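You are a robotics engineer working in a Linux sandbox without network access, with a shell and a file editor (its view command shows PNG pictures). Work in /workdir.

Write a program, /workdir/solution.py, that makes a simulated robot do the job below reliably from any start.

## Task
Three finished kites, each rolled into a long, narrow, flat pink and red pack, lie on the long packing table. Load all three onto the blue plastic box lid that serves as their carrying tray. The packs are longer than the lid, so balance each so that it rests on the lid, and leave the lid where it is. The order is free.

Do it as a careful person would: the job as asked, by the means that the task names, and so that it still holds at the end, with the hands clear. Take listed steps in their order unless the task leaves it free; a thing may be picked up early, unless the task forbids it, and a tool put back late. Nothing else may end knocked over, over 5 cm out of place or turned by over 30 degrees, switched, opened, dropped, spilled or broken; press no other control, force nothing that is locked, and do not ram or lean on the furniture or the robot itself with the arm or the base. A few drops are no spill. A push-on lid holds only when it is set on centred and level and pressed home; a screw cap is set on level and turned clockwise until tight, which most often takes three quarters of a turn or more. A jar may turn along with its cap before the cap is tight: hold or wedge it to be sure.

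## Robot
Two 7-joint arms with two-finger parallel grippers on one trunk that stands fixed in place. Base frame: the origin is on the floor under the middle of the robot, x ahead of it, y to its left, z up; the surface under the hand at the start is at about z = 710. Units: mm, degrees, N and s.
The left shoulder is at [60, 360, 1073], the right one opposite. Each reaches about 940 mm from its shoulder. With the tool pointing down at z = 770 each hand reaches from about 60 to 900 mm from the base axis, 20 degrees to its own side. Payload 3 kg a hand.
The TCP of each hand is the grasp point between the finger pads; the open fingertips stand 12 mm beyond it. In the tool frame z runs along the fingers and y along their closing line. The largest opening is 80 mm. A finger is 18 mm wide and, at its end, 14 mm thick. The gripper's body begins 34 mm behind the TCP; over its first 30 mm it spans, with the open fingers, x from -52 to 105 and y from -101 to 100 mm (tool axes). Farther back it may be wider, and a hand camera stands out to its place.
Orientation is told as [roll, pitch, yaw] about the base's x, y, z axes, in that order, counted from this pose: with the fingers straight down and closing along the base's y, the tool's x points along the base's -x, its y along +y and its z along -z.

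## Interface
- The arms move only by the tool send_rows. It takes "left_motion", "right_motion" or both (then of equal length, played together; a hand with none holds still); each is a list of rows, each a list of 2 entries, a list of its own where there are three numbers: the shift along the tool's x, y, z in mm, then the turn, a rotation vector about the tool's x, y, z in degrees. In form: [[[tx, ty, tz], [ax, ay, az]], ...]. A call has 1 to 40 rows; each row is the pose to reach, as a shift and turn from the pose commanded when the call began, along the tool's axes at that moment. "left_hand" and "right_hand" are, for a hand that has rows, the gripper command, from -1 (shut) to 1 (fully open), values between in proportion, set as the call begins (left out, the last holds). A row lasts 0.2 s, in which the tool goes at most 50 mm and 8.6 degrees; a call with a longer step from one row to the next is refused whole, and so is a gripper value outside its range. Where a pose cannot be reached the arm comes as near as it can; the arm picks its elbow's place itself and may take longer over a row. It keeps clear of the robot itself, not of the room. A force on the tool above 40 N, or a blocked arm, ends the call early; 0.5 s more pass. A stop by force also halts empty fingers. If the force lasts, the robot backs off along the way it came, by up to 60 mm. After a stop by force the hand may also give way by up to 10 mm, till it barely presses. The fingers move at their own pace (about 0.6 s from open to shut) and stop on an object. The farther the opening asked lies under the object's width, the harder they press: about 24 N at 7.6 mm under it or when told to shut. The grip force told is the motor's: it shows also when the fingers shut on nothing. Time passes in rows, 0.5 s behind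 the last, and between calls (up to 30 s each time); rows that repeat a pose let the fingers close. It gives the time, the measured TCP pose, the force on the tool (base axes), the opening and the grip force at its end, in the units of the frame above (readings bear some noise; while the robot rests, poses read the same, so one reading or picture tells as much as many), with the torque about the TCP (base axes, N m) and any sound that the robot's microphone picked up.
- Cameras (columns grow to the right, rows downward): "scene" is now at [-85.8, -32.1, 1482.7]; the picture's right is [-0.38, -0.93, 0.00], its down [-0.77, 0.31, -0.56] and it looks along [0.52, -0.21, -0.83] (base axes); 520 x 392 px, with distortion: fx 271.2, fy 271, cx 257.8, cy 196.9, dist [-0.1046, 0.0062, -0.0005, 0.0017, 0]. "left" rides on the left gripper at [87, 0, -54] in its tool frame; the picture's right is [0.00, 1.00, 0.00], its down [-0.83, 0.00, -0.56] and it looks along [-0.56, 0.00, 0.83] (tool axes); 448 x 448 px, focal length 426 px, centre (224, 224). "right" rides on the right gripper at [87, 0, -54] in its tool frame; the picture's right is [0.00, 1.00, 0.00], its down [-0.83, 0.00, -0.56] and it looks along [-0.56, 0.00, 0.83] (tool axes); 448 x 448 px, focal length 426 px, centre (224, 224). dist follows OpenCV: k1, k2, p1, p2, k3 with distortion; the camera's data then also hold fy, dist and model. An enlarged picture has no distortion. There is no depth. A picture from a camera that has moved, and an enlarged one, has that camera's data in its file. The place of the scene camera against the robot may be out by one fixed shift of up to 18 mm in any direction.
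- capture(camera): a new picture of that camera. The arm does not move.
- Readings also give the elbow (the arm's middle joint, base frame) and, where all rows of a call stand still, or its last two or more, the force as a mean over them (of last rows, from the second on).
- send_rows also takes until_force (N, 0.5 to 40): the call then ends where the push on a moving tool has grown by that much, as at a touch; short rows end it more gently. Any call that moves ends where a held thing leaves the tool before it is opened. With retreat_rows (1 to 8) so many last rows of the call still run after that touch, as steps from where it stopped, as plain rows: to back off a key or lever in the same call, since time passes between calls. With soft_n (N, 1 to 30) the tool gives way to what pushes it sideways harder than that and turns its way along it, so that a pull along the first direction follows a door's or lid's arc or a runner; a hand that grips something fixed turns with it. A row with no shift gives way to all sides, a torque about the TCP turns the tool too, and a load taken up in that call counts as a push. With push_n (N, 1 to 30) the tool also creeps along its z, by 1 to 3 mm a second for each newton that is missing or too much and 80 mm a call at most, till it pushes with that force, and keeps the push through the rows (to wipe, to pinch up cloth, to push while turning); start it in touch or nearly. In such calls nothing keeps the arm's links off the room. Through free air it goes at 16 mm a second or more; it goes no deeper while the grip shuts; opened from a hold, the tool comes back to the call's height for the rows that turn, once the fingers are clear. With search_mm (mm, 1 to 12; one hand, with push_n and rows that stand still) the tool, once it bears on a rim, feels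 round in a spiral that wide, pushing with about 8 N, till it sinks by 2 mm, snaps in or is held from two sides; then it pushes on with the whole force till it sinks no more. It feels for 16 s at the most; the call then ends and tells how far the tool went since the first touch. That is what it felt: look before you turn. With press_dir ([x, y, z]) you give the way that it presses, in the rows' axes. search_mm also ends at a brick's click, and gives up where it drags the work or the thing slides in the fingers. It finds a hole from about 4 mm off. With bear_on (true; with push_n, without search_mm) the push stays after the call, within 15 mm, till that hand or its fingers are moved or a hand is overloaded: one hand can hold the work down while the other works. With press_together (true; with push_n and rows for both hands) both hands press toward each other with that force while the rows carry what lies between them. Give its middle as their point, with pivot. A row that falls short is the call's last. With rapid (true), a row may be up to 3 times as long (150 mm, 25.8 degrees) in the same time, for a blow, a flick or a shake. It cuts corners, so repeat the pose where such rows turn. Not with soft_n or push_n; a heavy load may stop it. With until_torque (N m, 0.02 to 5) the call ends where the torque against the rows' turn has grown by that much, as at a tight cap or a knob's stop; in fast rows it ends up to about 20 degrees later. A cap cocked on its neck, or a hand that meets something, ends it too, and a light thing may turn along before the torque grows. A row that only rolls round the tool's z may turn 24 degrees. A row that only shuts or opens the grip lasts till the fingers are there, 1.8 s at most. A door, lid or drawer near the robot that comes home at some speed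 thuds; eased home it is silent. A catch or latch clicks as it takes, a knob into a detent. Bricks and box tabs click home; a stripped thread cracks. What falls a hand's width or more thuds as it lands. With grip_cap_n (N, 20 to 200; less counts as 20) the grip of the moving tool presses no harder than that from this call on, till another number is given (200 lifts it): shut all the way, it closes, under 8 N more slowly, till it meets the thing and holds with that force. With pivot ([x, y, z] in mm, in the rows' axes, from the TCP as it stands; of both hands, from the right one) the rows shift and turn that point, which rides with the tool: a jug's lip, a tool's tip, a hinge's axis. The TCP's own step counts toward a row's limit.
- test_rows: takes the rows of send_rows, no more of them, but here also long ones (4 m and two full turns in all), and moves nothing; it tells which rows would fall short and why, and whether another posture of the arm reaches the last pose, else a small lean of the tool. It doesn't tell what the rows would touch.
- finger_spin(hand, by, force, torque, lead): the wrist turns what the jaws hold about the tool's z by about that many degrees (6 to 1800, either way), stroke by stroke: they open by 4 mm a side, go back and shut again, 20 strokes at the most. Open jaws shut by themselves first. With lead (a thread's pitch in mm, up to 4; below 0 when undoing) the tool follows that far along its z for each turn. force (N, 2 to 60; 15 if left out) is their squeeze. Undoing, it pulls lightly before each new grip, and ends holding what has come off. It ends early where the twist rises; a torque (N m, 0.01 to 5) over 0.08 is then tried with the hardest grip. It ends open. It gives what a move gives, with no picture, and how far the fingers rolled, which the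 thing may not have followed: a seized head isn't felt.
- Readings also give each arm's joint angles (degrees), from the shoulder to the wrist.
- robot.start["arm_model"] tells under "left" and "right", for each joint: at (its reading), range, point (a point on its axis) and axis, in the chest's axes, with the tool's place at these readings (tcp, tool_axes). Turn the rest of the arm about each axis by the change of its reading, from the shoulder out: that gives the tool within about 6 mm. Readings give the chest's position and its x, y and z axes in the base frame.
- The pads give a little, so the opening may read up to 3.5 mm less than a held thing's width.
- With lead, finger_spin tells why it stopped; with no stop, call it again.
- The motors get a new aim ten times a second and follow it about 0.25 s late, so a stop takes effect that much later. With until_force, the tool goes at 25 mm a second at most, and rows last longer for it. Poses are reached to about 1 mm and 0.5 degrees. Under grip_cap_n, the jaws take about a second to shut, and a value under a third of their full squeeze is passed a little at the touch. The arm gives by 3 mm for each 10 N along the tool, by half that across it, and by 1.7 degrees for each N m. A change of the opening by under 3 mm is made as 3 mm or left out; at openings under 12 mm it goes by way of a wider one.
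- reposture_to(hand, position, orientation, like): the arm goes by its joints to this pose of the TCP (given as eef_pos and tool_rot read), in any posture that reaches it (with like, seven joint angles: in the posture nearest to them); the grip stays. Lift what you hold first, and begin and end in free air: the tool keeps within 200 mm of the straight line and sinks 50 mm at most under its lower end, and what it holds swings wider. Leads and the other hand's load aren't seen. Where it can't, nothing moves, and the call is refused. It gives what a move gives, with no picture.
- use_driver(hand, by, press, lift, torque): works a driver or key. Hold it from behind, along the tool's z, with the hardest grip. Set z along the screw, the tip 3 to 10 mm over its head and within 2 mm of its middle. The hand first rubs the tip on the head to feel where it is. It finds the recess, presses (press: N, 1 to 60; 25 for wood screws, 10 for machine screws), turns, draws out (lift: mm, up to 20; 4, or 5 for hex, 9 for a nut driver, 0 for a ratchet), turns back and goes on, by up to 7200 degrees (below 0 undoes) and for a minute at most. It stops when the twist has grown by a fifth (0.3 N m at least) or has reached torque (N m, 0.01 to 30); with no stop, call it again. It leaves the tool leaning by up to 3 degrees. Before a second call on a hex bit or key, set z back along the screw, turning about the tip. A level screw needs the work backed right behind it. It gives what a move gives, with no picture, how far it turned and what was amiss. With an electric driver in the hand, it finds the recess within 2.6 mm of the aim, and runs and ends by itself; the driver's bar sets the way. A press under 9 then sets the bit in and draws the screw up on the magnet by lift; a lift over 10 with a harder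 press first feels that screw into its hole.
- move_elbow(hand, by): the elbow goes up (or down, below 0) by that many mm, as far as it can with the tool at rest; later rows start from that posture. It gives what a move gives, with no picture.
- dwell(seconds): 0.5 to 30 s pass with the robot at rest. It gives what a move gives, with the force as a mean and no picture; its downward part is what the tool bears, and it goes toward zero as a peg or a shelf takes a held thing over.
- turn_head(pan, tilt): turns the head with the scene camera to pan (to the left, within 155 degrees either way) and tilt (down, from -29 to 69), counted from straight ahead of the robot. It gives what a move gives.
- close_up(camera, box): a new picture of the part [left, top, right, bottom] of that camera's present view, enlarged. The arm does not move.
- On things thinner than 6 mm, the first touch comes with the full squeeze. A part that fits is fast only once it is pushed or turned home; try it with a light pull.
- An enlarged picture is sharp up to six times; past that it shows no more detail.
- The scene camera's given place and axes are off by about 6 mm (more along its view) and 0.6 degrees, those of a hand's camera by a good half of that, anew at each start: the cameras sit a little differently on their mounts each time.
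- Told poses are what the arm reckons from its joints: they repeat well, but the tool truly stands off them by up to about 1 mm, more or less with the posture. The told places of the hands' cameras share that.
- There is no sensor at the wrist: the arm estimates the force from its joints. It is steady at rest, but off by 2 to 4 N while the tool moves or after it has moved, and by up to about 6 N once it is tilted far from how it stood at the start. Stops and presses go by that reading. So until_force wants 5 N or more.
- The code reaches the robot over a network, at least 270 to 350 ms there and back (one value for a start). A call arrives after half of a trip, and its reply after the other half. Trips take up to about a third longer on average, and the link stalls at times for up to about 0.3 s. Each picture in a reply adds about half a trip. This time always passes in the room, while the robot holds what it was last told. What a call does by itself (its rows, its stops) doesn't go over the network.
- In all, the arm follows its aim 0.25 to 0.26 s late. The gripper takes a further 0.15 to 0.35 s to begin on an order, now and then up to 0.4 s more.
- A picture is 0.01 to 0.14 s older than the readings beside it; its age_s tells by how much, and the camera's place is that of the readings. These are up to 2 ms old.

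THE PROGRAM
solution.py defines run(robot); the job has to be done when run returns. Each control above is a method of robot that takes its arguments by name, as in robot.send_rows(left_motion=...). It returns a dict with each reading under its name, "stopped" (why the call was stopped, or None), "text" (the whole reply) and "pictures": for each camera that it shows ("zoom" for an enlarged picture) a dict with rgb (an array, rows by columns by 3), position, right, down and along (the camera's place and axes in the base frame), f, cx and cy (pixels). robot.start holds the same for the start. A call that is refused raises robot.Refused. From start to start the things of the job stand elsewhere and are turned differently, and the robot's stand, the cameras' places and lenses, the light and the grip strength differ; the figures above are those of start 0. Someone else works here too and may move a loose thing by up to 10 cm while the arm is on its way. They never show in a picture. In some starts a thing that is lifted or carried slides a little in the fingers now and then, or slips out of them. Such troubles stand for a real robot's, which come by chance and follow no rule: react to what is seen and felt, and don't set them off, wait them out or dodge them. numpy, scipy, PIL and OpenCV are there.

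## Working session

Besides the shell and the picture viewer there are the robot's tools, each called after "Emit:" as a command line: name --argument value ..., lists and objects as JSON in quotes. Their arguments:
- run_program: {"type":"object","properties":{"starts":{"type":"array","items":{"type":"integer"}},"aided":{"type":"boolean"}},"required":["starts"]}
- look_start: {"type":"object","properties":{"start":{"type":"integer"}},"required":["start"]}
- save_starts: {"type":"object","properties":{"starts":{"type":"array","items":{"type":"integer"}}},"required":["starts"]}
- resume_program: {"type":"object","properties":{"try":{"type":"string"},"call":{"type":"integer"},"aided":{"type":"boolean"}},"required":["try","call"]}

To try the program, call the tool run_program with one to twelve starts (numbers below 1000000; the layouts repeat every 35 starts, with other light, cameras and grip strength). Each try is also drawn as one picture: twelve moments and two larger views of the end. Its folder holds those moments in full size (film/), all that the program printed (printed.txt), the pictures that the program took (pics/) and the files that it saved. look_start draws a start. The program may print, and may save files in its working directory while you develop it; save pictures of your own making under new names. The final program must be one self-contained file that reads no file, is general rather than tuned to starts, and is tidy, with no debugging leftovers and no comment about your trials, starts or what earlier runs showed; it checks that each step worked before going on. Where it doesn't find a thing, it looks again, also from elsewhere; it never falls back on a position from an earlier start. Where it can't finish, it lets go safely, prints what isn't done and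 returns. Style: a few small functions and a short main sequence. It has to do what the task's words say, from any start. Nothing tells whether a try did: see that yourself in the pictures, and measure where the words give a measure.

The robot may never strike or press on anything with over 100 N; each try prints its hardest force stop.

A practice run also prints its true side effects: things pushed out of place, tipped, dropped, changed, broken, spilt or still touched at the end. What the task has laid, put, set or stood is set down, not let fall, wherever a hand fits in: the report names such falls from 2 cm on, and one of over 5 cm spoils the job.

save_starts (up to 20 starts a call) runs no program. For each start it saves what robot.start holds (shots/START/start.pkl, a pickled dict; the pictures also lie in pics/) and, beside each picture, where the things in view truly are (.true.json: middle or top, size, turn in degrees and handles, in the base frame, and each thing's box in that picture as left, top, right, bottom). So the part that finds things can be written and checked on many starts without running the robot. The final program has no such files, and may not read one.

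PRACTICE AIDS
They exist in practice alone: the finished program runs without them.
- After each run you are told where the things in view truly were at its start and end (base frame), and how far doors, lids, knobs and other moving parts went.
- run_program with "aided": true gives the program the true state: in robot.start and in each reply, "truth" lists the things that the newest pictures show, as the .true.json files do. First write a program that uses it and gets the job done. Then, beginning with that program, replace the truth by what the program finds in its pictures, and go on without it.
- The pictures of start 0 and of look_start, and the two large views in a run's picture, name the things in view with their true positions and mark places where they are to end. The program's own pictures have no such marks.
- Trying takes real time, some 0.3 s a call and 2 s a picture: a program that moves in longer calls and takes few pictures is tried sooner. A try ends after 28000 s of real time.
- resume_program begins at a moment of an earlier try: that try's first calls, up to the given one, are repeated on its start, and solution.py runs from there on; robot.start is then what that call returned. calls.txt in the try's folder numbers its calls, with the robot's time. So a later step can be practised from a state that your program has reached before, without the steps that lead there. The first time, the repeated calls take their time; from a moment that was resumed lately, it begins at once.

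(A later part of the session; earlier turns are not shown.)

View /workdir/runs/014_start2218/film.png

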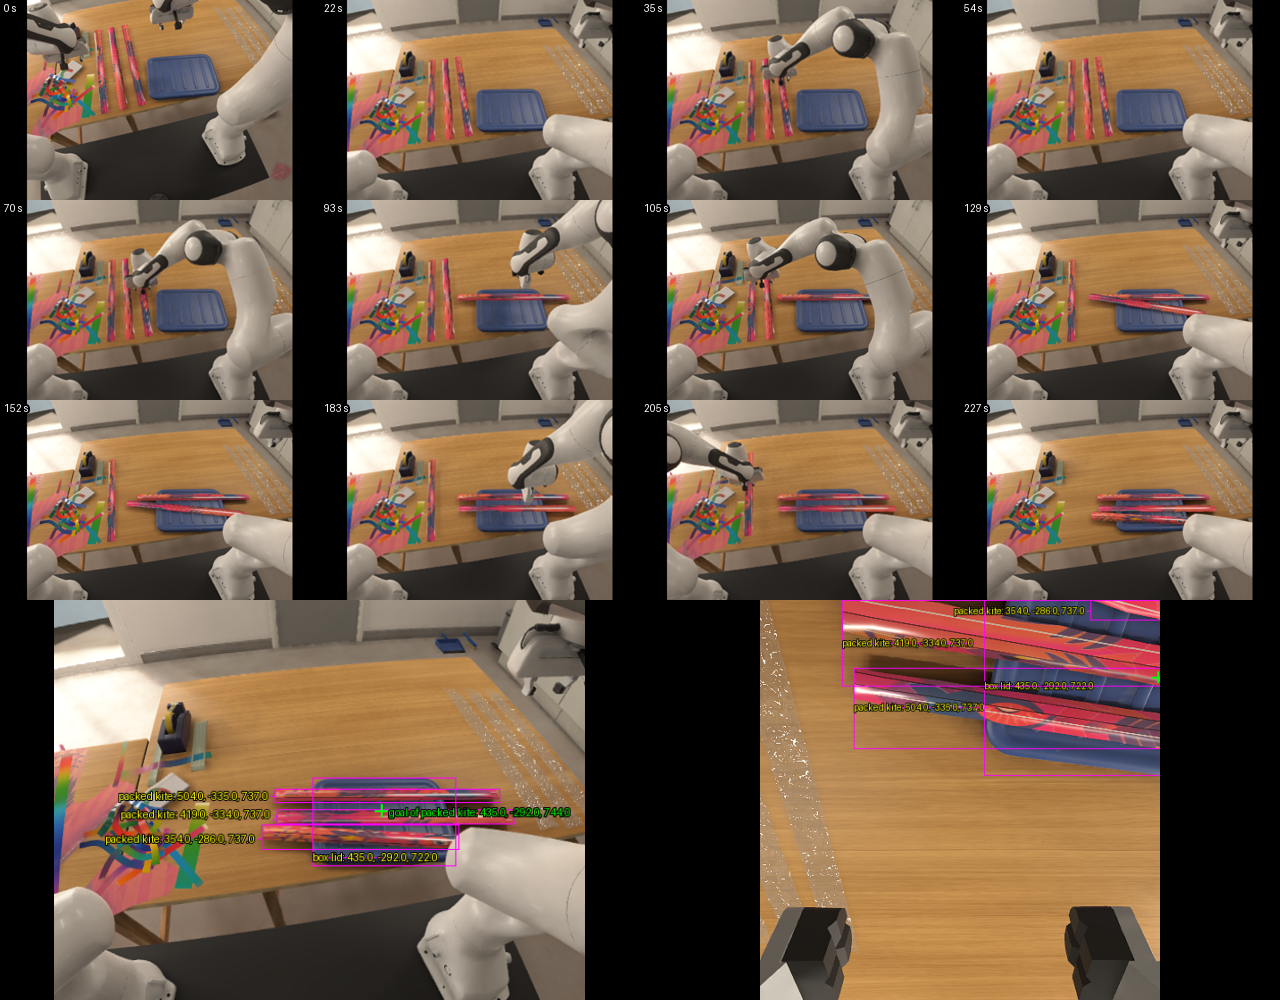

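Emit:
run_program --starts '[35024,70025,105026,140027,175028,210029,245030,280031,315032,350033,385034]'

```text
start 35024: the program ran to its end; ended at 168 s after 68 calls; force stops 0; side effects: none; picture: runs/015_start35024/film.png
truly, at the start (base frame, mm): packed kite middle [600.0, 20.0, 714.0], turned 90.0 degrees; box lid middle [534.0, -252.0, 722.0], turned -145.0 degrees; packed kite middle [600.0, 120.0, 714.0], turned 90.0 degrees; packed kite middle [603.0, 221.0, 714.0], turned 90.0 degrees; wide taped tail middle [399.0, 305.0, 710.0], its own corners [[537.0, 262.0, 710.0], [543.0, 307.0, 710.0], [261.0, 348.0, 710.0], [255.0, 302.0, 710.0]], 100% lying open; taped tail middle [375.0, 363.0, 710.0], its own corners [[495.0, 440.0, 710.0], [483.0, 457.0, 710.0], [254.0, 286.0, 710.0], [267.0, 269.0, 710.0]], 100% lying open; taped tail middle [373.0, 387.0, 710.0], its own corners [[459.0, 273.0, 710.0], [304.0, 513.0, 710.0], [287.0, 502.0, 710.0], [441.0, 261.0, 710.0]], 100% lying open; curled ribbon middle [443.0, 440.0, 715.0], its own corners [[537.0, 452.0, 732.0], [509.0, 484.0, 716.0], [337.0, 416.0, 713.0], [341.0, 395.0, 710.0]], 100% lying open; curled ribbon middle [479.0, 448.0, 710.0], its own corners [[423.0, 361.0, 710.0], [548.0, 529.0, 710.0], [445.0, 437.0, 710.0], [404.0, 371.0, 710.0]], 100% lying open; curled ribbon middle [419.0, 448.0, 714.0], its own corners [[456.0, 375.0, 712.0], [433.0, 514.0, 724.0], [404.0, 526.0, 711.0], [392.0, 407.0, 711.0]], 100% lying open; pack of seal bags middle [596.0, 416.0, 716.0], turned 133.0 degrees; curled ribbon middle [580.0, 443.0, 723.0], its own corners [[601.0, 396.0, 722.0], [611.0, 457.0, 726.0], [537.0, 486.0, 721.0], [576.0, 401.0, 724.0]], 100% lying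 open; curled ribbon middle [430.0, 460.0, 710.0], its own corners [[435.0, 435.0, 710.0], [523.0, 532.0, 710.0], [319.0, 444.0, 710.0], [317.0, 423.0, 710.0]], 100% lying open; curled ribbon middle [554.0, 471.0, 719.0], its own corners [[523.0, 375.0, 710.0], [622.0, 550.0, 713.0], [535.0, 476.0, 722.0], [502.0, 379.0, 710.0]], 100% lying open; curled ribbon middle [417.0, 479.0, 710.0], its own corners [[380.0, 379.0, 711.0], [489.0, 558.0, 710.0], [398.0, 483.0, 710.0], [360.0, 385.0, 711.0]], 100% lying open; curled ribbon middle [409.0, 495.0, 711.0], its own corners [[386.0, 388.0, 710.0], [488.0, 586.0, 711.0], [377.0, 484.0, 710.0], [366.0, 383.0, 713.0]], 100% lying open
truly, at the end (base frame, mm): packed kite middle [585.0, -319.0, 737.0], turned 125.0 degrees; box lid middle [534.0, -252.0, 722.0], turned -145.0 degrees; packed kite middle [545.0, -248.0, 737.0], turned 125.0 degrees; packed kite middle [492.0, -183.0, 737.0], turned 125.0 degrees
truly, parts that move: tape reel turns from 0 (shut) to 360 (open) degrees: 0 at the start, 0 to 0 on the way, 0 at the end
Done: all three packs lie balanced on the lid.

start 70025: the program ran to its end; ended at 200 s after 85 calls; force stops 0; side effects: none; picture: runs/015_start70025/film.png
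truly, at the start (base frame, mm): packed kite middle [597.0, 53.0, 714.0], turned 92.0 degrees; box lid middle [600.0, -272.0, 722.0], turned -102.0 degrees; packed kite middle [650.0, 170.0, 714.0], turned 90.0 degrees; packed kite middle [684.0, 270.0, 714.0], turned -91.0 degrees; wide taped tail middle [449.0, 355.0, 710.0], its own corners [[587.0, 312.0, 710.0], [593.0, 358.0, 710.0], [311.0, 398.0, 710.0], [305.0, 352.0, 710.0]], 100% lying open; taped tail middle [425.0, 413.0, 710.0], its own corners [[545.0, 490.0, 710.0], [532.0, 507.0, 710.0], [304.0, 336.0, 710.0], [317.0, 319.0, 710.0]], 100% lying open; taped tail middle [422.0, 438.0, 710.0], its own corners [[509.0, 323.0, 710.0], [354.0, 563.0, 710.0], [336.0, 552.0, 710.0], [491.0, 312.0, 710.0]], 100% lying open; curled ribbon middle [493.0, 490.0, 715.0], its own corners [[587.0, 502.0, 732.0], [559.0, 534.0, 716.0], [387.0, 466.0, 713.0], [391.0, 445.0, 710.0]], 100% lying open; curled ribbon middle [468.0, 498.0, 714.0], its own corners [[506.0, 425.0, 712.0], [483.0, 564.0, 724.0], [454.0, 576.0, 711.0], [442.0, 457.0, 711.0]], 100% lying open; curled ribbon middle [529.0, 498.0, 710.0], its own corners [[473.0, 411.0, 710.0], [598.0, 579.0, 710.0], [495.0, 487.0, 710.0], [454.0, 421.0, 710.0]], 100% lying open; pack of seal bags middle [645.0, 466.0, 716.0], turned 133.0 degrees; curled ribbon middle [479.0, 510.0, 710.0], its own corners [[485.0, 485.0, 710.0], [572.0, 582.0, 710.0], [369.0, 494.0, 710.0], [366.0, 473.0, 710.0]], 100% lying open; curled ribbon middle [629.0, 493.0, 723.0], its own corners [[651.0, 447.0, 722.0], [660.0, 507.0, 726.0], [587.0, 536.0, 721.0], [626.0, 451.0, 724.0]], 100% lying open; curled ribbon middle [466.0, 529.0, 710.0], its own corners [[430.0, 429.0, 711.0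], [538.0, 609.0, 710.0], [448.0, 533.0, 710.0], [410.0, 435.0, 711.0]], 100% lying open; curled ribbon middle [604.0, 521.0, 719.0], its own corners [[572.0, 425.0, 710.0], [672.0, 600.0, 713.0], [585.0, 526.0, 722.0], [552.0, 429.0, 710.0]], 100% lying open; curled ribbon middle [459.0, 545.0, 711.0], its own corners [[436.0, 438.0, 710.0], [537.0, 636.0, 711.0], [427.0, 535.0, 710.0], [416.0, 433.0, 713.0]], 100% lying open
truly, at the end (base frame, mm): packed kite middle [681.0, -291.0, 737.0], turned 168.0 degrees; box lid middle [602.0, -272.0, 722.0], turned -102.0 degrees; packed kite middle [600.0, -272.0, 737.0], turned 168.0 degrees; packed kite middle [520.0, -254.0, 737.0], turned -11.0 degrees
truly, parts that move: tape reel turns from 0 (shut) to 360 (open) degrees: 0 at the start, 0 to 0 on the way, 0 at the end
Done: all three packs lie balanced on the lid.

start 105026: the program ran to its end; ended at 184 s after 72 calls; force stops 0; side effects: none; picture: runs/015_start105026/film.png
truly, at the start (base frame, mm): packed kite middle [650.0, 70.0, 714.0], turned 90.0 degrees; box lid middle [728.0, -380.0, 722.0], turned 14.0 degrees; packed kite middle [608.0, 176.0, 714.0], turned -91.0 degrees; packed kite middle [653.0, 271.0, 714.0], turned 90.0 degrees; wide taped tail middle [449.0, 355.0, 710.0], its own corners [[587.0, 312.0, 710.0], [593.0, 358.0, 710.0], [311.0, 398.0, 710.0], [305.0, 352.0, 710.0]], 100% lying open; pack of seal bags middle [645.0, 466.0, 716.0], turned 133.0 degrees; taped tail middle [425.0, 413.0, 710.0], its own corners [[545.0, 490.0, 710.0], [532.0, 507.0, 710.0], [304.0, 336.0, 710.0], [317.0, 319.0, 710.0]], 100% lying open; curled ribbon middle [629.0, 493.0, 723.0], its own corners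 [[651.0, 447.0, 722.0], [660.0, 507.0, 726.0], [587.0, 536.0, 721.0], [626.0, 451.0, 724.0]], 100% lying open; taped tail middle [422.0, 438.0, 710.0], its own corners [[509.0, 323.0, 710.0], [354.0, 563.0, 710.0], [336.0, 552.0, 710.0], [491.0, 312.0, 710.0]], 100% lying open; curled ribbon middle [493.0, 490.0, 715.0], its own corners [[587.0, 502.0, 732.0], [559.0, 534.0, 716.0], [387.0, 466.0, 713.0], [391.0, 445.0, 710.0]], 100% lying open; curled ribbon middle [529.0, 498.0, 710.0], its own corners [[473.0, 411.0, 710.0], [598.0, 579.0, 710.0], [495.0, 487.0, 710.0], [454.0, 421.0, 710.0]], 100% lying open; curled ribbon middle [604.0, 521.0, 719.0], its own corners [[572.0, 425.0, 710.0], [672.0, 600.0, 713.0], [585.0, 526.0, 722.0], [552.0, 429.0, 710.0]], 100% lying open; curled ribbon middle [468.0, 498.0, 714.0], its own corners [[506.0, 425.0, 712.0], [483.0, 564.0, 724.0], [454.0, 576.0, 711.0], [442.0, 457.0, 711.0]], 100% lying open; curled ribbon middle [479.0, 510.0, 710.0], its own corners [[485.0, 485.0, 710.0], [572.0, 582.0, 710.0], [369.0, 494.0, 710.0], [366.0, 473.0, 710.0]], 100% lying open; curled ribbon middle [466.0, 529.0, 710.0], its own corners [[430.0, 429.0, 711.0], [538.0, 609.0, 710.0], [448.0, 533.0, 710.0], [410.0, 435.0, 711.0]], 100% lying open; wide rainbow ribbon middle [782.0, 474.0, 713.0], its own corners [[820.0, 319.0, 712.0], [781.0, 636.0, 710.0], [748.0, 633.0, 710.0], [783.0, 333.0, 716.0]], 100% lying open
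truly, at the end (base frame, mm): packed kite middle [746.0, -459.0, 737.0], turned 103.0 degrees; box lid middle [728.0, -380.0, 722.0], turned 14.0 degrees; packed kite middle [738.0, -376.0, 737.0], turned -77.0 degrees; packed kite middle [722.0, -296.0, 737.0], turned 103.0 degrees
Done: all three packs lie balanced on the lid.

start 140027: the program ran to its end; ended at 253 s after 101 calls; force stops 0; side effects: none; picture: runs/015_start140027/film.png
truly, at the start (base frame, mm): packed kite middle [650.0, 20.0, 714.0], turned 90.0 degrees; box lid middle [504.0, -362.0, 722.0], turned -176.0 degrees; packed kite middle [650.0, 120.0, 714.0], turned 90.0 degrees; packed kite middle [678.0, 184.0, 714.0], turned 90.0 degrees; wide taped tail middle [449.0, 305.0, 710.0], its own corners [[587.0, 262.0, 710.0], [593.0, 308.0, 710.0], [311.0, 348.0, 710.0], [305.0, 302.0, 710.0]], 100% lying open; taped tail middle [425.0, 363.0, 710.0], its own corners [[545.0, 440.0, 710.0], [533.0, 457.0, 710.0], [304.0, 286.0, 710.0], [317.0, 269.0, 710.0]], 100% lying open; taped tail middle [422.0, 388.0, 710.0], its own corners [[509.0, 273.0, 710.0], [354.0, 513.0, 710.0], [336.0, 502.0, 710.0], [491.0, 262.0, 710.0]], 100% lying open; curled ribbon middle [493.0, 440.0, 715.0], its own corners [[587.0, 452.0, 732.0], [559.0, 484.0, 716.0], [387.0, 416.0, 713.0], [391.0, 395.0, 710.0]], 100% lying open; curled ribbon middle [468.0, 448.0, 714.0], its own corners [[506.0, 375.0, 712.0], [483.0, 514.0, 724.0], [454.0, 526.0, 711.0], [442.0, 407.0, 711.0]], 100% lying open; curled ribbon middle [529.0, 448.0, 710.0], its own corners [[473.0, 361.0, 710.0], [598.0, 529.0, 710.0], [495.0, 437.0, 710.0], [454.0, 371.0, 710.0]], 100% lying open; curled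 ribbon middle [480.0, 460.0, 710.0], its own corners [[485.0, 435.0, 710.0], [572.0, 532.0, 710.0], [369.0, 444.0, 710.0], [366.0, 423.0, 710.0]], 100% lying open; pack of seal bags middle [645.0, 416.0, 716.0], turned 133.0 degrees; curled ribbon middle [629.0, 443.0, 723.0], its own corners [[651.0, 397.0, 722.0], [660.0, 457.0, 726.0], [587.0, 486.0, 721.0], [626.0, 401.0, 724.0]], 100% lying open; curled ribbon middle [466.0, 479.0, 710.0], its own corners [[430.0, 379.0, 711.0], [539.0, 559.0, 710.0], [448.0, 483.0, 710.0], [410.0, 385.0, 711.0]], 100% lying open; curled ribbon middle [604.0, 471.0, 719.0], its own corners [[572.0, 375.0, 710.0], [672.0, 550.0, 713.0], [585.0, 476.0, 722.0], [552.0, 379.0, 710.0]], 100% lying open; curled ribbon middle [459.0, 495.0, 711.0], its own corners [[436.0, 388.0, 710.0], [537.0, 586.0, 711.0], [427.0, 485.0, 710.0], [416.0, 383.0, 713.0]], 100% lying open
truly, at the end (base frame, mm): packed kite middle [541.0, -279.0, 737.0], turned 94.0 degrees; box lid middle [504.0, -362.0, 722.0], turned -176.0 degrees; packed kite middle [557.0, -442.0, 737.0], turned 94.0 degrees; packed kite middle [549.0, -360.0, 737.0], turned 94.0 degrees
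truly, parts that move: tape reel turns from 0 (shut) to 360 (open) degrees: 0 at the start, 0 to 0 on the way, 0 at the end
Done: all three packs lie balanced on the lid.

start 175028: the program ran to its end; ended at 151 s after 57 calls; force stops 0; side effects: none; picture: runs/015_start175028/film.png
truly, at the start (base frame, mm): packed kite middle [600.0, -46.0, 714.0], turned -97.0 degrees; box lid middle [681.0, -400.0, 722.0], turned -158.0 degrees; packed kite middle [650.0, 120.0, 714.0], turned 90.0 degrees; packed kite middle [653.0, 221.0, 714.0], turned 90.0 degrees; wide taped tail middle [449.0, 305.0, 710.0], its own corners [[587.0, 262.0, 710.0], [593.0, 307.0, 710.0], [311.0, 348.0, 710.0], [305.0, 302.0, 710.0]], 100% lying open; taped tail middle [425.0, 363.0, 710.0], its own corners [[545.0, 440.0, 710.0], [533.0, 457.0, 710.0], [304.0, 286.0, 710.0], [317.0, 269.0, 710.0]], 100% lying open; pack of seal bags middle [646.0, 416.0, 716.0], turned 133.0 degrees; taped tail middle [423.0, 387.0, 710.0], its own corners [[509.0, 273.0, 710.0], [354.0, 513.0, 710.0], [337.0, 502.0, 710.0], [491.0, 261.0, 710.0]], 100% lying open; curled ribbon middle [630.0, 443.0, 723.0], its own corners [[651.0, 396.0, 722.0], [661.0, 457.0, 726.0], [587.0, 486.0, 721.0], [626.0, 401.0, 724.0]], 100% lying open; curled ribbon middle [493.0, 440.0, 715.0], its own corners [[587.0, 452.0, 732.0], [559.0, 484.0, 716.0], [387.0, 416.0, 713.0], [391.0, 395.0, 710.0]], 100% lying open; curled ribbon middle [529.0, 448.0, 710.0], its own corners [[473.0, 361.0, 710.0], [598.0, 529.0, 710.0], [495.0, 437.0, 710.0], [454.0, 371.0, 710.0]], 100% lying open; curled ribbon middle [469.0, 448.0, 714.0], its own corners [[506.0, 375.0, 712.0], [483.0, 514.0,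 724.0], [454.0, 526.0, 711.0], [442.0, 407.0, 711.0]], 100% lying open; curled ribbon middle [604.0, 471.0, 719.0], its own corners [[573.0, 375.0, 710.0], [672.0, 550.0, 713.0], [585.0, 476.0, 722.0], [552.0, 379.0, 710.0]], 100% lying open; curled ribbon middle [480.0, 460.0, 710.0], its own corners [[485.0, 435.0, 710.0], [573.0, 532.0, 710.0], [369.0, 444.0, 710.0], [367.0, 423.0, 710.0]], 100% lying open; curled ribbon middle [467.0, 479.0, 710.0], its own corners [[430.0, 379.0, 711.0], [539.0, 558.0, 710.0], [448.0, 483.0, 710.0], [410.0, 385.0, 711.0]], 100% lying open; curled ribbon middle [461.0, 496.0, 711.0], its own corners [[542.0, 405.0, 710.0], [462.0, 531.0, 711.0], [366.0, 569.0, 710.0], [503.0, 421.0, 711.0]], 100% lying open
truly, at the end (base frame, mm): packed kite middle [720.0, -468.0, 737.0], turned -69.0 degrees; box lid middle [681.0, -400.0, 722.0], turned -158.0 degrees; packed kite middle [690.0, -392.0, 737.0], turned 112.0 degrees; packed kite middle [658.0, -317.0, 737.0], turned 111.0 degrees
Done: all three packs lie balanced on the lid.

start 210029: the program ran to its end; ended at 143 s after 57 calls; force stops 0; side effects: none; picture: runs/015_start210029/film.png
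truly, at the start (base frame, mm): packed kite middle [700.0, 20.0, 714.0], turned 90.0 degrees; box lid middle [584.0, -284.0, 722.0], turned 149.0 degrees; packed kite middle [764.0, 105.0, 714.0], turned -86.0 degrees; packed kite middle [703.0, 221.0, 714.0], turned 90.0 degrees; wide taped tail middle [499.0, 305.0, 710.0], its own corners [[637.0, 262.0, 710.0], [643.0, 307.0, 710.0], [361.0, 348.0, 710.0], [355.0, 302.0, 710.0]], 100% lying open; taped tail middle [475.0, 363.0, 710.0], its own corners [[595.0, 440.0, 710.0], [583.0, 457.0, 710.0], [354.0, 286.0, 710.0], [367.0, 269.0, 710.0]], 100% lying open; taped tail middle [473.0, 387.0, 710.0], its own corners [[559.0, 273.0, 710.0], [404.0, 513.0, 710.0], [387.0, 502.0, 710.0], [541.0, 261.0, 710.0]], 100% lying open; curled ribbon middle [543.0, 440.0, 715.0], its own corners [[637.0, 452.0, 732.0], [609.0, 484.0, 716.0], [437.0, 416.0, 713.0], [441.0, 395.0, 710.0]], 100% lying open; curled ribbon middle [519.0, 448.0, 714.0], its own corners [[556.0, 375.0, 712.0], [533.0, 514.0, 724.0], [504.0, 526.0, 711.0], [492.0, 407.0, 711.0]], 100% lying open; curled ribbon middle [579.0, 448.0, 710.0], its own corners [[523.0, 361.0, 710.0], [648.0, 529.0, 710.0], [545.0, 437.0, 710.0], [504.0, 371.0, 710.0]], 100% lying open; curled ribbon middle [530.0, 460.0, 710.0], its own corners [[535.0, 435.0, 710.0], [623.0, 532.0, 710.0], [419.0, 444.0, 710.0], [417.0, 423.0, 710.0]], 100% lying open; curled ribbon middle [517.0, 479.0, 710.0], its own corners [[480.0, 379.0, 711.0], [589.0, 558.0, 710.0], [498.0, 483.0, 710.0], [460.0, 385.0, 711.0]], 100% lying open; pack of seal bags middle [696.0, 416.0, 716.0], turned 133.0 degrees; curled ribbon middle [680.0, 443.0, 723.0], its own corners [[701.0, 396.0, 722.0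], [711.0, 457.0, 726.0], [637.0, 486.0, 721.0], [676.0, 401.0, 724.0]], 100% lying open; curled ribbon middle [509.0, 495.0, 711.0], its own corners [[486.0, 388.0, 710.0], [588.0, 586.0, 711.0], [477.0, 484.0, 710.0], [466.0, 383.0, 713.0]], 100% lying open; curled ribbon middle [511.0, 496.0, 711.0], its own corners [[592.0, 405.0, 710.0], [512.0, 531.0, 711.0], [416.0, 569.0, 710.0], [553.0, 421.0, 711.0]], 100% lying open
truly, at the end (base frame, mm): packed kite middle [547.0, -358.0, 737.0], turned 59.0 degrees; box lid middle [584.0, -284.0, 722.0], turned 149.0 degrees; packed kite middle [591.0, -287.0, 737.0], turned -120.0 degrees; packed kite middle [632.0, -217.0, 737.0], turned 59.0 degrees
Done: all three packs lie balanced on the lid.

start 245030: the program ran to its end; ended at 147 s after 57 calls; force stops 0; side effects: none; picture: runs/015_start245030/film.png
truly, at the start (base frame, mm): packed kite middle [650.0, 20.0, 714.0], turned 90.0 degrees; box lid middle [437.0, -284.0, 722.0], turned -114.0 degrees; packed kite middle [615.0, 115.0, 714.0], turned -94.0 degrees; packed kite middle [653.0, 221.0, 714.0], turned 90.0 degrees; wide taped tail middle [449.0, 305.0, 710.0], its own corners [[587.0, 262.0, 710.0], [593.0, 308.0, 710.0], [311.0, 348.0, 710.0], [305.0, 302.0, 710.0]], 100% lying open; pack of seal bags middle [645.0, 416.0, 716.0], turned 133.0 degrees; curled ribbon middle [629.0, 443.0, 723.0], its own corners [[651.0, 397.0, 722.0], [660.0, 457.0, 726.0], [587.0, 486.0, 721.0], [626.0, 401.0, 724.0]], 100% lying open; taped tail middle [425.0, 363.0, 710.0], its own corners [[545.0, 440.0, 710.0], [533.0, 457.0, 710.0], [304.0, 286.0, 710.0], [317.0, 269.0, 710.0]], 100% lying open; curled ribbon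 middle [529.0, 448.0, 710.0], its own corners [[473.0, 361.0, 710.0], [598.0, 529.0, 710.0], [495.0, 437.0, 710.0], [454.0, 371.0, 710.0]], 100% lying open; curled ribbon middle [604.0, 471.0, 719.0], its own corners [[572.0, 375.0, 710.0], [672.0, 550.0, 713.0], [585.0, 476.0, 722.0], [552.0, 379.0, 710.0]], 100% lying open; curled ribbon middle [493.0, 440.0, 715.0], its own corners [[587.0, 452.0, 732.0], [559.0, 484.0, 716.0], [387.0, 416.0, 713.0], [391.0, 395.0, 710.0]], 100% lying open; taped tail middle [422.0, 388.0, 710.0], its own corners [[509.0, 273.0, 710.0], [354.0, 513.0, 710.0], [336.0, 502.0, 710.0], [491.0, 262.0, 710.0]], 100% lying open; curled ribbon middle [468.0, 448.0, 714.0], its own corners [[506.0, 375.0, 712.0], [483.0, 514.0, 724.0], [454.0, 526.0, 711.0], [442.0, 407.0, 711.0]], 100% lying open; curled ribbon middle [480.0, 460.0, 710.0], its own corners [[485.0, 435.0, 710.0], [572.0, 532.0, 710.0], [369.0, 444.0, 710.0], [366.0, 423.0, 710.0]], 100% lying open; wide rainbow ribbon middle [782.0, 424.0, 713.0], its own corners [[820.0, 269.0, 712.0], [781.0, 586.0, 710.0], [748.0, 583.0, 710.0], [783.0, 283.0, 716.0]], 100% lying open; curled ribbon middle [466.0, 479.0, 710.0], its own corners [[430.0, 379.0, 711.0], [539.0, 559.0, 710.0], [448.0, 483.0, 710.0], [410.0, 385.0, 711.0]], 100% lying open
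truly, at the end (base frame, mm): packed kite middle [512.0, -295.0, 737.0], turned 170.0 degrees; box lid middle [437.0, -284.0, 722.0], turned -114.0 degrees; packed kite middle [431.0, -269.0, 737.0], turned -10.0 degrees; packed kite middle [352.0, -267.0, 737.0], turned 171.0 degrees
Done: all three packs lie balanced on the lid.

start 280031: the program ran to its end; ended at 148 s after 57 calls; force stops 0; side effects: none; picture: runs/015_start280031/film.png
truly, at the start (base frame, mm): packed kite middle [688.0, -42.0, 714.0], turned 91.0 degrees; box lid middle [766.0, -384.0, 722.0], turned 48.0 degrees; packed kite middle [638.0, 89.0, 714.0], turned -94.0 degrees; packed kite middle [703.0, 171.0, 714.0], turned 90.0 degrees; wide taped tail middle [499.0, 255.0, 710.0], its own corners [[637.0, 212.0, 710.0], [643.0, 257.0, 710.0], [361.0, 298.0, 710.0], [355.0, 252.0, 710.0]], 100% lying open; taped tail middle [475.0, 313.0, 710.0], its own corners [[595.0, 390.0, 710.0], [583.0, 407.0, 710.0], [354.0, 236.0, 710.0], [367.0, 219.0, 710.0]], 100% lying open; taped tail middle [473.0, 337.0, 710.0], its own corners [[559.0, 223.0, 710.0], [404.0, 463.0, 710.0], [387.0, 452.0, 710.0], [541.0, 211.0, 710.0]], 100% lying open; curled ribbon middle [543.0, 390.0, 715.0], its own corners [[637.0, 402.0, 732.0], [609.0, 434.0, 716.0], [437.0, 366.0, 713.0], [441.0, 345.0, 710.0]], 100% lying open; curled ribbon middle [519.0, 398.0, 714.0], its own corners [[556.0, 325.0, 712.0], [533.0, 464.0, 724.0], [504.0, 476.0, 711.0], [492.0, 357.0, 711.0]], 100% lying open; curled ribbon middle [579.0, 398.0, 710.0], its own corners [[523.0, 311.0, 710.0], [648.0, 479.0, 710.0], [545.0, 387.0, 710.0], [504.0, 321.0, 710.0]], 100% lying open; curled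 ribbon middle [530.0, 410.0, 710.0], its own corners [[535.0, 385.0, 710.0], [623.0, 482.0, 710.0], [419.0, 394.0, 710.0], [417.0, 373.0, 710.0]], 100% lying open; curled ribbon middle [517.0, 429.0, 710.0], its own corners [[480.0, 329.0, 711.0], [589.0, 508.0, 710.0], [498.0, 433.0, 710.0], [460.0, 335.0, 711.0]], 100% lying open; pack of seal bags middle [696.0, 366.0, 716.0], turned 133.0 degrees; curled ribbon middle [680.0, 393.0, 723.0], its own corners [[701.0, 346.0, 722.0], [711.0, 407.0, 726.0], [637.0, 436.0, 721.0], [676.0, 351.0, 724.0]], 100% lying open; curled ribbon middle [509.0, 445.0, 711.0], its own corners [[486.0, 338.0, 710.0], [588.0, 536.0, 711.0], [477.0, 434.0, 710.0], [466.0, 333.0, 713.0]], 100% lying open; curled ribbon middle [511.0, 446.0, 711.0], its own corners [[592.0, 355.0, 710.0], [512.0, 481.0, 711.0], [416.0, 519.0, 710.0], [553.0, 371.0, 711.0]], 100% lying open
truly, at the end (base frame, mm): packed kite middle [828.0, -437.0, 737.0], turned 137.0 degrees; box lid middle [766.0, -384.0, 722.0], turned 48.0 degrees; packed kite middle [770.0, -382.0, 737.0], turned -43.0 degrees; packed kite middle [707.0, -327.0, 737.0], turned 137.0 degrees
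Done: all three packs lie balanced on the lid.

start 315032: the program ran to its end; ended at 149 s after 57 calls; force stops 0; side effects: none; picture: runs/015_start315032/film.png
truly, at the start (base frame, mm): packed kite middle [650.0, -30.0, 714.0], turned 90.0 degrees; box lid middle [532.0, -412.0, 722.0], turned 67.0 degrees; packed kite middle [650.0, 70.0, 714.0], turned 90.0 degrees; packed kite middle [653.0, 171.0, 714.0], turned 90.0 degrees; pack of seal bags middle [645.0, 366.0, 716.0], turned 133.0 degrees; curled ribbon middle [629.0, 393.0, 723.0], its own corners [[651.0, 347.0, 722.0], [660.0, 407.0, 726.0], [587.0, 436.0, 721.0], [626.0, 351.0, 724.0]], 100% lying open; curled ribbon middle [604.0, 421.0, 719.0], its own corners [[572.0, 325.0, 710.0], [672.0, 500.0, 713.0], [585.0, 426.0, 722.0], [552.0, 329.0, 710.0]], 100% lying open; curled ribbon middle [529.0, 398.0, 710.0], its own corners [[473.0, 311.0, 710.0], [598.0, 479.0, 710.0], [495.0, 387.0, 710.0], [454.0, 321.0, 710.0]], 100% lying open; wide rainbow ribbon middle [782.0, 374.0, 713.0], its own corners [[820.0, 219.0, 712.0], [781.0, 536.0, 710.0], [748.0, 533.0, 710.0], [783.0, 233.0, 716.0]], 100% lying open; curled ribbon middle [493.0, 390.0, 715.0], its own corners [[587.0, 402.0, 732.0], [559.0, 434.0, 716.0], [387.0, 366.0, 713.0], [391.0, 345.0, 710.0]], 100% lying open; wide taped tail middle [449.0, 255.0, 710.0], its own corners [[587.0, 212.0, 710.0], [593.0, 258.0, 710.0], [311.0, 298.0, 710.0], [305.0, 252.0, 710.0]], 100% lying open; curled ribbon middle [468.0, 398.0, 714.0], its own corners [[506.0, 325.0, 712.0], [483.0, 464.0, 724.0], [454.0, 476.0, 711.0], [442.0, 357.0, 711.0]], 100% lying open; curled ribbon middle [480.0, 410.0, 710.0], its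 own corners [[485.0, 385.0, 710.0], [572.0, 482.0, 710.0], [369.0, 394.0, 710.0], [366.0, 373.0, 710.0]], 100% lying open; taped tail middle [425.0, 313.0, 710.0], its own corners [[545.0, 390.0, 710.0], [533.0, 407.0, 710.0], [304.0, 236.0, 710.0], [317.0, 219.0, 710.0]], 100% lying open; wide pack of sealing strips middle [867.0, 262.0, 713.0], its own corners [[1000.0, 243.0, 711.0], [999.0, 289.0, 711.0], [734.0, 282.0, 711.0], [736.0, 236.0, 711.0]], 100% lying open; taped tail middle [423.0, 338.0, 710.0], its own corners [[509.0, 223.0, 710.0], [354.0, 463.0, 710.0], [336.0, 452.0, 710.0], [491.0, 212.0, 710.0]], 100% lying open
truly, at the end (base frame, mm): packed kite middle [611.0, -443.0, 737.0], turned 157.0 degrees; box lid middle [532.0, -412.0, 722.0], turned 67.0 degrees; packed kite middle [533.0, -410.0, 737.0], turned 156.0 degrees; packed kite middle [457.0, -376.0, 737.0], turned 157.0 degrees
Done: all three packs lie balanced on the lid.

start 350033: the program ran to its end; ended at 152 s after 58 calls; force stops 0; side effects: none; picture: runs/015_start350033/film.png
truly, at the start (base frame, mm): packed kite middle [700.0, -30.0, 714.0], turned 90.0 degrees; box lid middle [693.0, -503.0, 722.0], turned 52.0 degrees; packed kite middle [700.0, 70.0, 714.0], turned 90.0 degrees; packed kite middle [703.0, 171.0, 714.0], turned 90.0 degrees; pack of seal bags middle [696.0, 366.0, 716.0], turned 133.0 degrees; curled ribbon middle [680.0, 393.0, 723.0], its own corners [[701.0, 346.0, 722.0], [711.0, 407.0, 726.0], [637.0, 436.0, 721.0], [676.0, 351.0, 724.0]], 100% lying open; wide taped tail middle [499.0, 255.0, 710.0], its own corners [[637.0, 212.0, 710.0], [643.0, 257.0, 710.0], [361.0, 298.0, 710.0], [355.0, 252.0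, 710.0]], 100% lying open; curled ribbon middle [654.0, 421.0, 719.0], its own corners [[623.0, 325.0, 710.0], [722.0, 500.0, 713.0], [635.0, 426.0, 722.0], [602.0, 329.0, 710.0]], 100% lying open; curled ribbon middle [579.0, 398.0, 710.0], its own corners [[523.0, 311.0, 710.0], [648.0, 479.0, 710.0], [545.0, 387.0, 710.0], [504.0, 321.0, 710.0]], 100% lying open; curled ribbon middle [543.0, 390.0, 715.0], its own corners [[637.0, 402.0, 732.0], [609.0, 434.0, 716.0], [437.0, 366.0, 713.0], [441.0, 345.0, 710.0]], 100% lying open; taped tail middle [475.0, 313.0, 710.0], its own corners [[595.0, 390.0, 710.0], [583.0, 407.0, 710.0], [354.0, 236.0, 710.0], [367.0, 219.0, 710.0]], 100% lying open; wide rainbow ribbon middle [832.0, 374.0, 713.0], its own corners [[870.0, 219.0, 712.0], [831.0, 535.0, 710.0], [798.0, 532.0, 710.0], [833.0, 232.0, 716.0]], 100% lying open; taped tail middle [473.0, 337.0, 710.0], its own corners [[559.0, 223.0, 710.0], [404.0, 463.0, 710.0], [387.0, 452.0, 710.0], [541.0, 211.0, 710.0]], 100% lying open; curled ribbon middle [519.0, 398.0, 714.0], its own corners [[556.0, 325.0, 712.0], [533.0, 464.0, 724.0], [504.0, 476.0, 711.0], [492.0, 357.0, 711.0]], 100% lying open; curled ribbon middle [530.0, 410.0, 710.0], its own corners [[535.0, 385.0, 710.0], [623.0, 482.0, 710.0], [419.0, 394.0, 710.0], [417.0, 373.0, 710.0]], 100% lying open; wide pack of sealing strips middle [917.0, 262.0, 713.0], its own corners [[1051.0, 242.0, 711.0], [1049.0, 288.0, 711.0], [784.0, 282.0, 711.0], [786.0, 236.0, 711.0]], 100% lying open
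truly, at the end (base frame, mm): packed kite middle [763.0, -553.0, 737.0], turned 142.0 degrees; box lid middle [693.0, -503.0, 722.0], turned 52.0 degrees; packed kite middle [695.0, -501.0, 737.0], turned 142.0 degrees; packed kite middle [633.0, -451.0, 737.0], turned 142.0 degrees
Done: all three packs lie balanced on the lid.

start 385034: the program ran to its end; ended at 190 s after 72 calls; force stops 0; side effects: none; picture: runs/015_start385034/film.png
truly, at the start (base frame, mm): packed kite middle [875.0, 46.0, 714.0], turned -91.0 degrees; box lid middle [651.0, -237.0, 722.0], turned 153.0 degrees; packed kite middle [650.0, 170.0, 714.0], turned 90.0 degrees; packed kite middle [653.0, 271.0, 714.0], turned 90.0 degrees; wide taped tail middle [449.0, 355.0, 710.0], its own corners [[587.0, 312.0, 710.0], [593.0, 358.0, 710.0], [311.0, 398.0, 710.0], [305.0, 352.0, 710.0]], 100% lying open; taped tail middle [425.0, 413.0, 710.0], its own corners [[545.0, 490.0, 710.0], [532.0, 507.0, 710.0], [304.0, 336.0, 710.0], [317.0, 319.0, 710.0]], 100% lying open; taped tail middle [422.0, 438.0, 710.0], its own corners [[509.0, 323.0, 710.0], [354.0, 563.0, 710.0], [336.0, 552.0, 710.0], [491.0, 312.0, 710.0]], 100% lying open; curled ribbon middle [493.0, 490.0, 715.0], its own corners [[587.0, 502.0, 732.0], [559.0, 534.0, 716.0], [387.0, 466.0, 713.0], [391.0, 445.0, 710.0]], 100% lying open; curled ribbon middle [468.0, 498.0, 714.0], its own corners [[506.0, 425.0, 712.0], [483.0, 564.0, 724.0], [454.0, 576.0, 711.0], [442.0, 457.0, 711.0]], 100% lying open; curled ribbon middle [479.0, 510.0, 710.0], its own corners [[485.0, 485.0, 710.0], [572.0, 582.0, 710.0], [369.0, 494.0, 710.0], [366.0, 473.0, 710.0]], 100% lying open; curled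 ribbon middle [529.0, 498.0, 710.0], its own corners [[473.0, 411.0, 710.0], [598.0, 579.0, 710.0], [495.0, 487.0, 710.0], [454.0, 421.0, 710.0]], 100% lying open; curled ribbon middle [466.0, 529.0, 710.0], its own corners [[430.0, 429.0, 711.0], [538.0, 609.0, 710.0], [448.0, 533.0, 710.0], [410.0, 435.0, 711.0]], 100% lying open; curled ribbon middle [459.0, 545.0, 711.0], its own corners [[436.0, 438.0, 710.0], [537.0, 636.0, 711.0], [427.0, 535.0, 710.0], [416.0, 433.0, 713.0]], 100% lying open; curled ribbon middle [460.0, 546.0, 711.0], its own corners [[542.0, 456.0, 710.0], [462.0, 581.0, 711.0], [366.0, 619.0, 710.0], [503.0, 471.0, 711.0]], 100% lying open; pack of seal bags middle [645.0, 466.0, 716.0], turned 133.0 degrees; curled ribbon middle [629.0, 493.0, 723.0], its own corners [[651.0, 447.0, 722.0], [660.0, 507.0, 726.0], [587.0, 536.0, 721.0], [626.0, 451.0, 724.0]], 100% lying open
truly, at the end (base frame, mm): packed kite middle [637.0, -325.0, 737.0], turned -117.0 degrees; box lid middle [651.0, -237.0, 722.0], turned 153.0 degrees; packed kite middle [668.0, -248.0, 737.0], turned 63.0 degrees; packed kite middle [710.0, -178.0, 737.0], turned 63.0 degrees
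truly, parts that move: tape reel turns from 0 (shut) to 360 (open) degrees: 0 at the start, 0 to 0 on the way, 0 at the end
Done: all three packs lie balanced on the lid.
```

```bash
cd /workdir && cat > dev/count.py <<'EOF'
import glob, re, collections
tot = collections.Counter(); with_slip = []
for d in sorted(glob.glob('runs/01[345]_start*'), key=lambda d: (d[5:8], int(d.split('start')[1]))):
    calls = [l.split()[3] for l in open(d + '/calls.txt')]
    s = ''.join({'send_rows': 's', 'capture': 'c', 'reposture_to': 'R', 'turn_head': 'h'}[c] for c in calls)
    kinds = []
    for r in s.split('R'):
        m = re.search(r's+cc(s*)(c?)(s*)$', r)
        if not m:
            if re.search(r'scs$', r): kinds.append('hover-abort')
            continue
        a, c, b = len(m[1]), m[2], len(m[3])
        if c: kinds.append('ok' if b >= 4 else 'slip-down')
        else: kinds.append({4: 'slide', 5: 'nograsp?'}.get(a, 'slip' if a >= 6 else 'abort%d' % a))
    tot.update(kinds)
    if any(k.startswith('slip') for k in kinds): with_slip.append(d)
    print(d[5:], ' '.join(kinds))
print(tot, len(with_slip))
EOF
python3 dev/count.py; cmp solution.py runs/015_start385034/solution.py && echo same; grep -nE "DEBUG|open\(|truth|start [0-9]" solution.py
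```

```text
013_start105 ok slip ok ok slip slip-down ok
013_start106 ok ok ok ok ok
013_start107 ok slide ok ok ok
013_start108 ok ok ok
013_start109 slip slip ok slide ok ok slip ok
013_start110 ok slip ok slip slip ok slip ok
013_start111 slip ok ok ok
013_start112 ok ok ok ok
013_start113 slip slip ok ok slip ok
013_start114 slip ok ok ok
013_start115 slip slip ok ok slip ok
013_start116 ok ok ok slip ok
014_start1167 ok ok ok
014_start2218 slip ok slip nograsp? ok ok
014_start3269 ok ok ok ok ok
014_start4320 ok slip ok ok ok
014_start5371 ok ok ok
014_start6422 ok ok ok
014_start7473 ok ok ok
014_start8524 slip slip slip ok ok ok ok
014_start9575 ok ok ok
014_start10626 ok ok ok
014_start11677 ok slide slip ok slip slip ok slip ok
014_start12728 ok ok ok
015_start35024 ok slip ok ok
015_start70025 slip ok ok ok ok
015_start105026 ok ok ok ok
015_start140027 slip ok slide slip ok slip ok
015_start175028 ok ok ok
015_start210029 ok ok ok
015_start245030 ok ok ok
015_start280031 ok ok ok
015_start315032 ok ok ok
015_start350033 ok ok ok
015_start385034 ok ok ok ok
Counter({'ok': 121, 'slip': 33, 'slide': 4, 'slip-down': 1, 'nograsp?': 1}) 15
same
```

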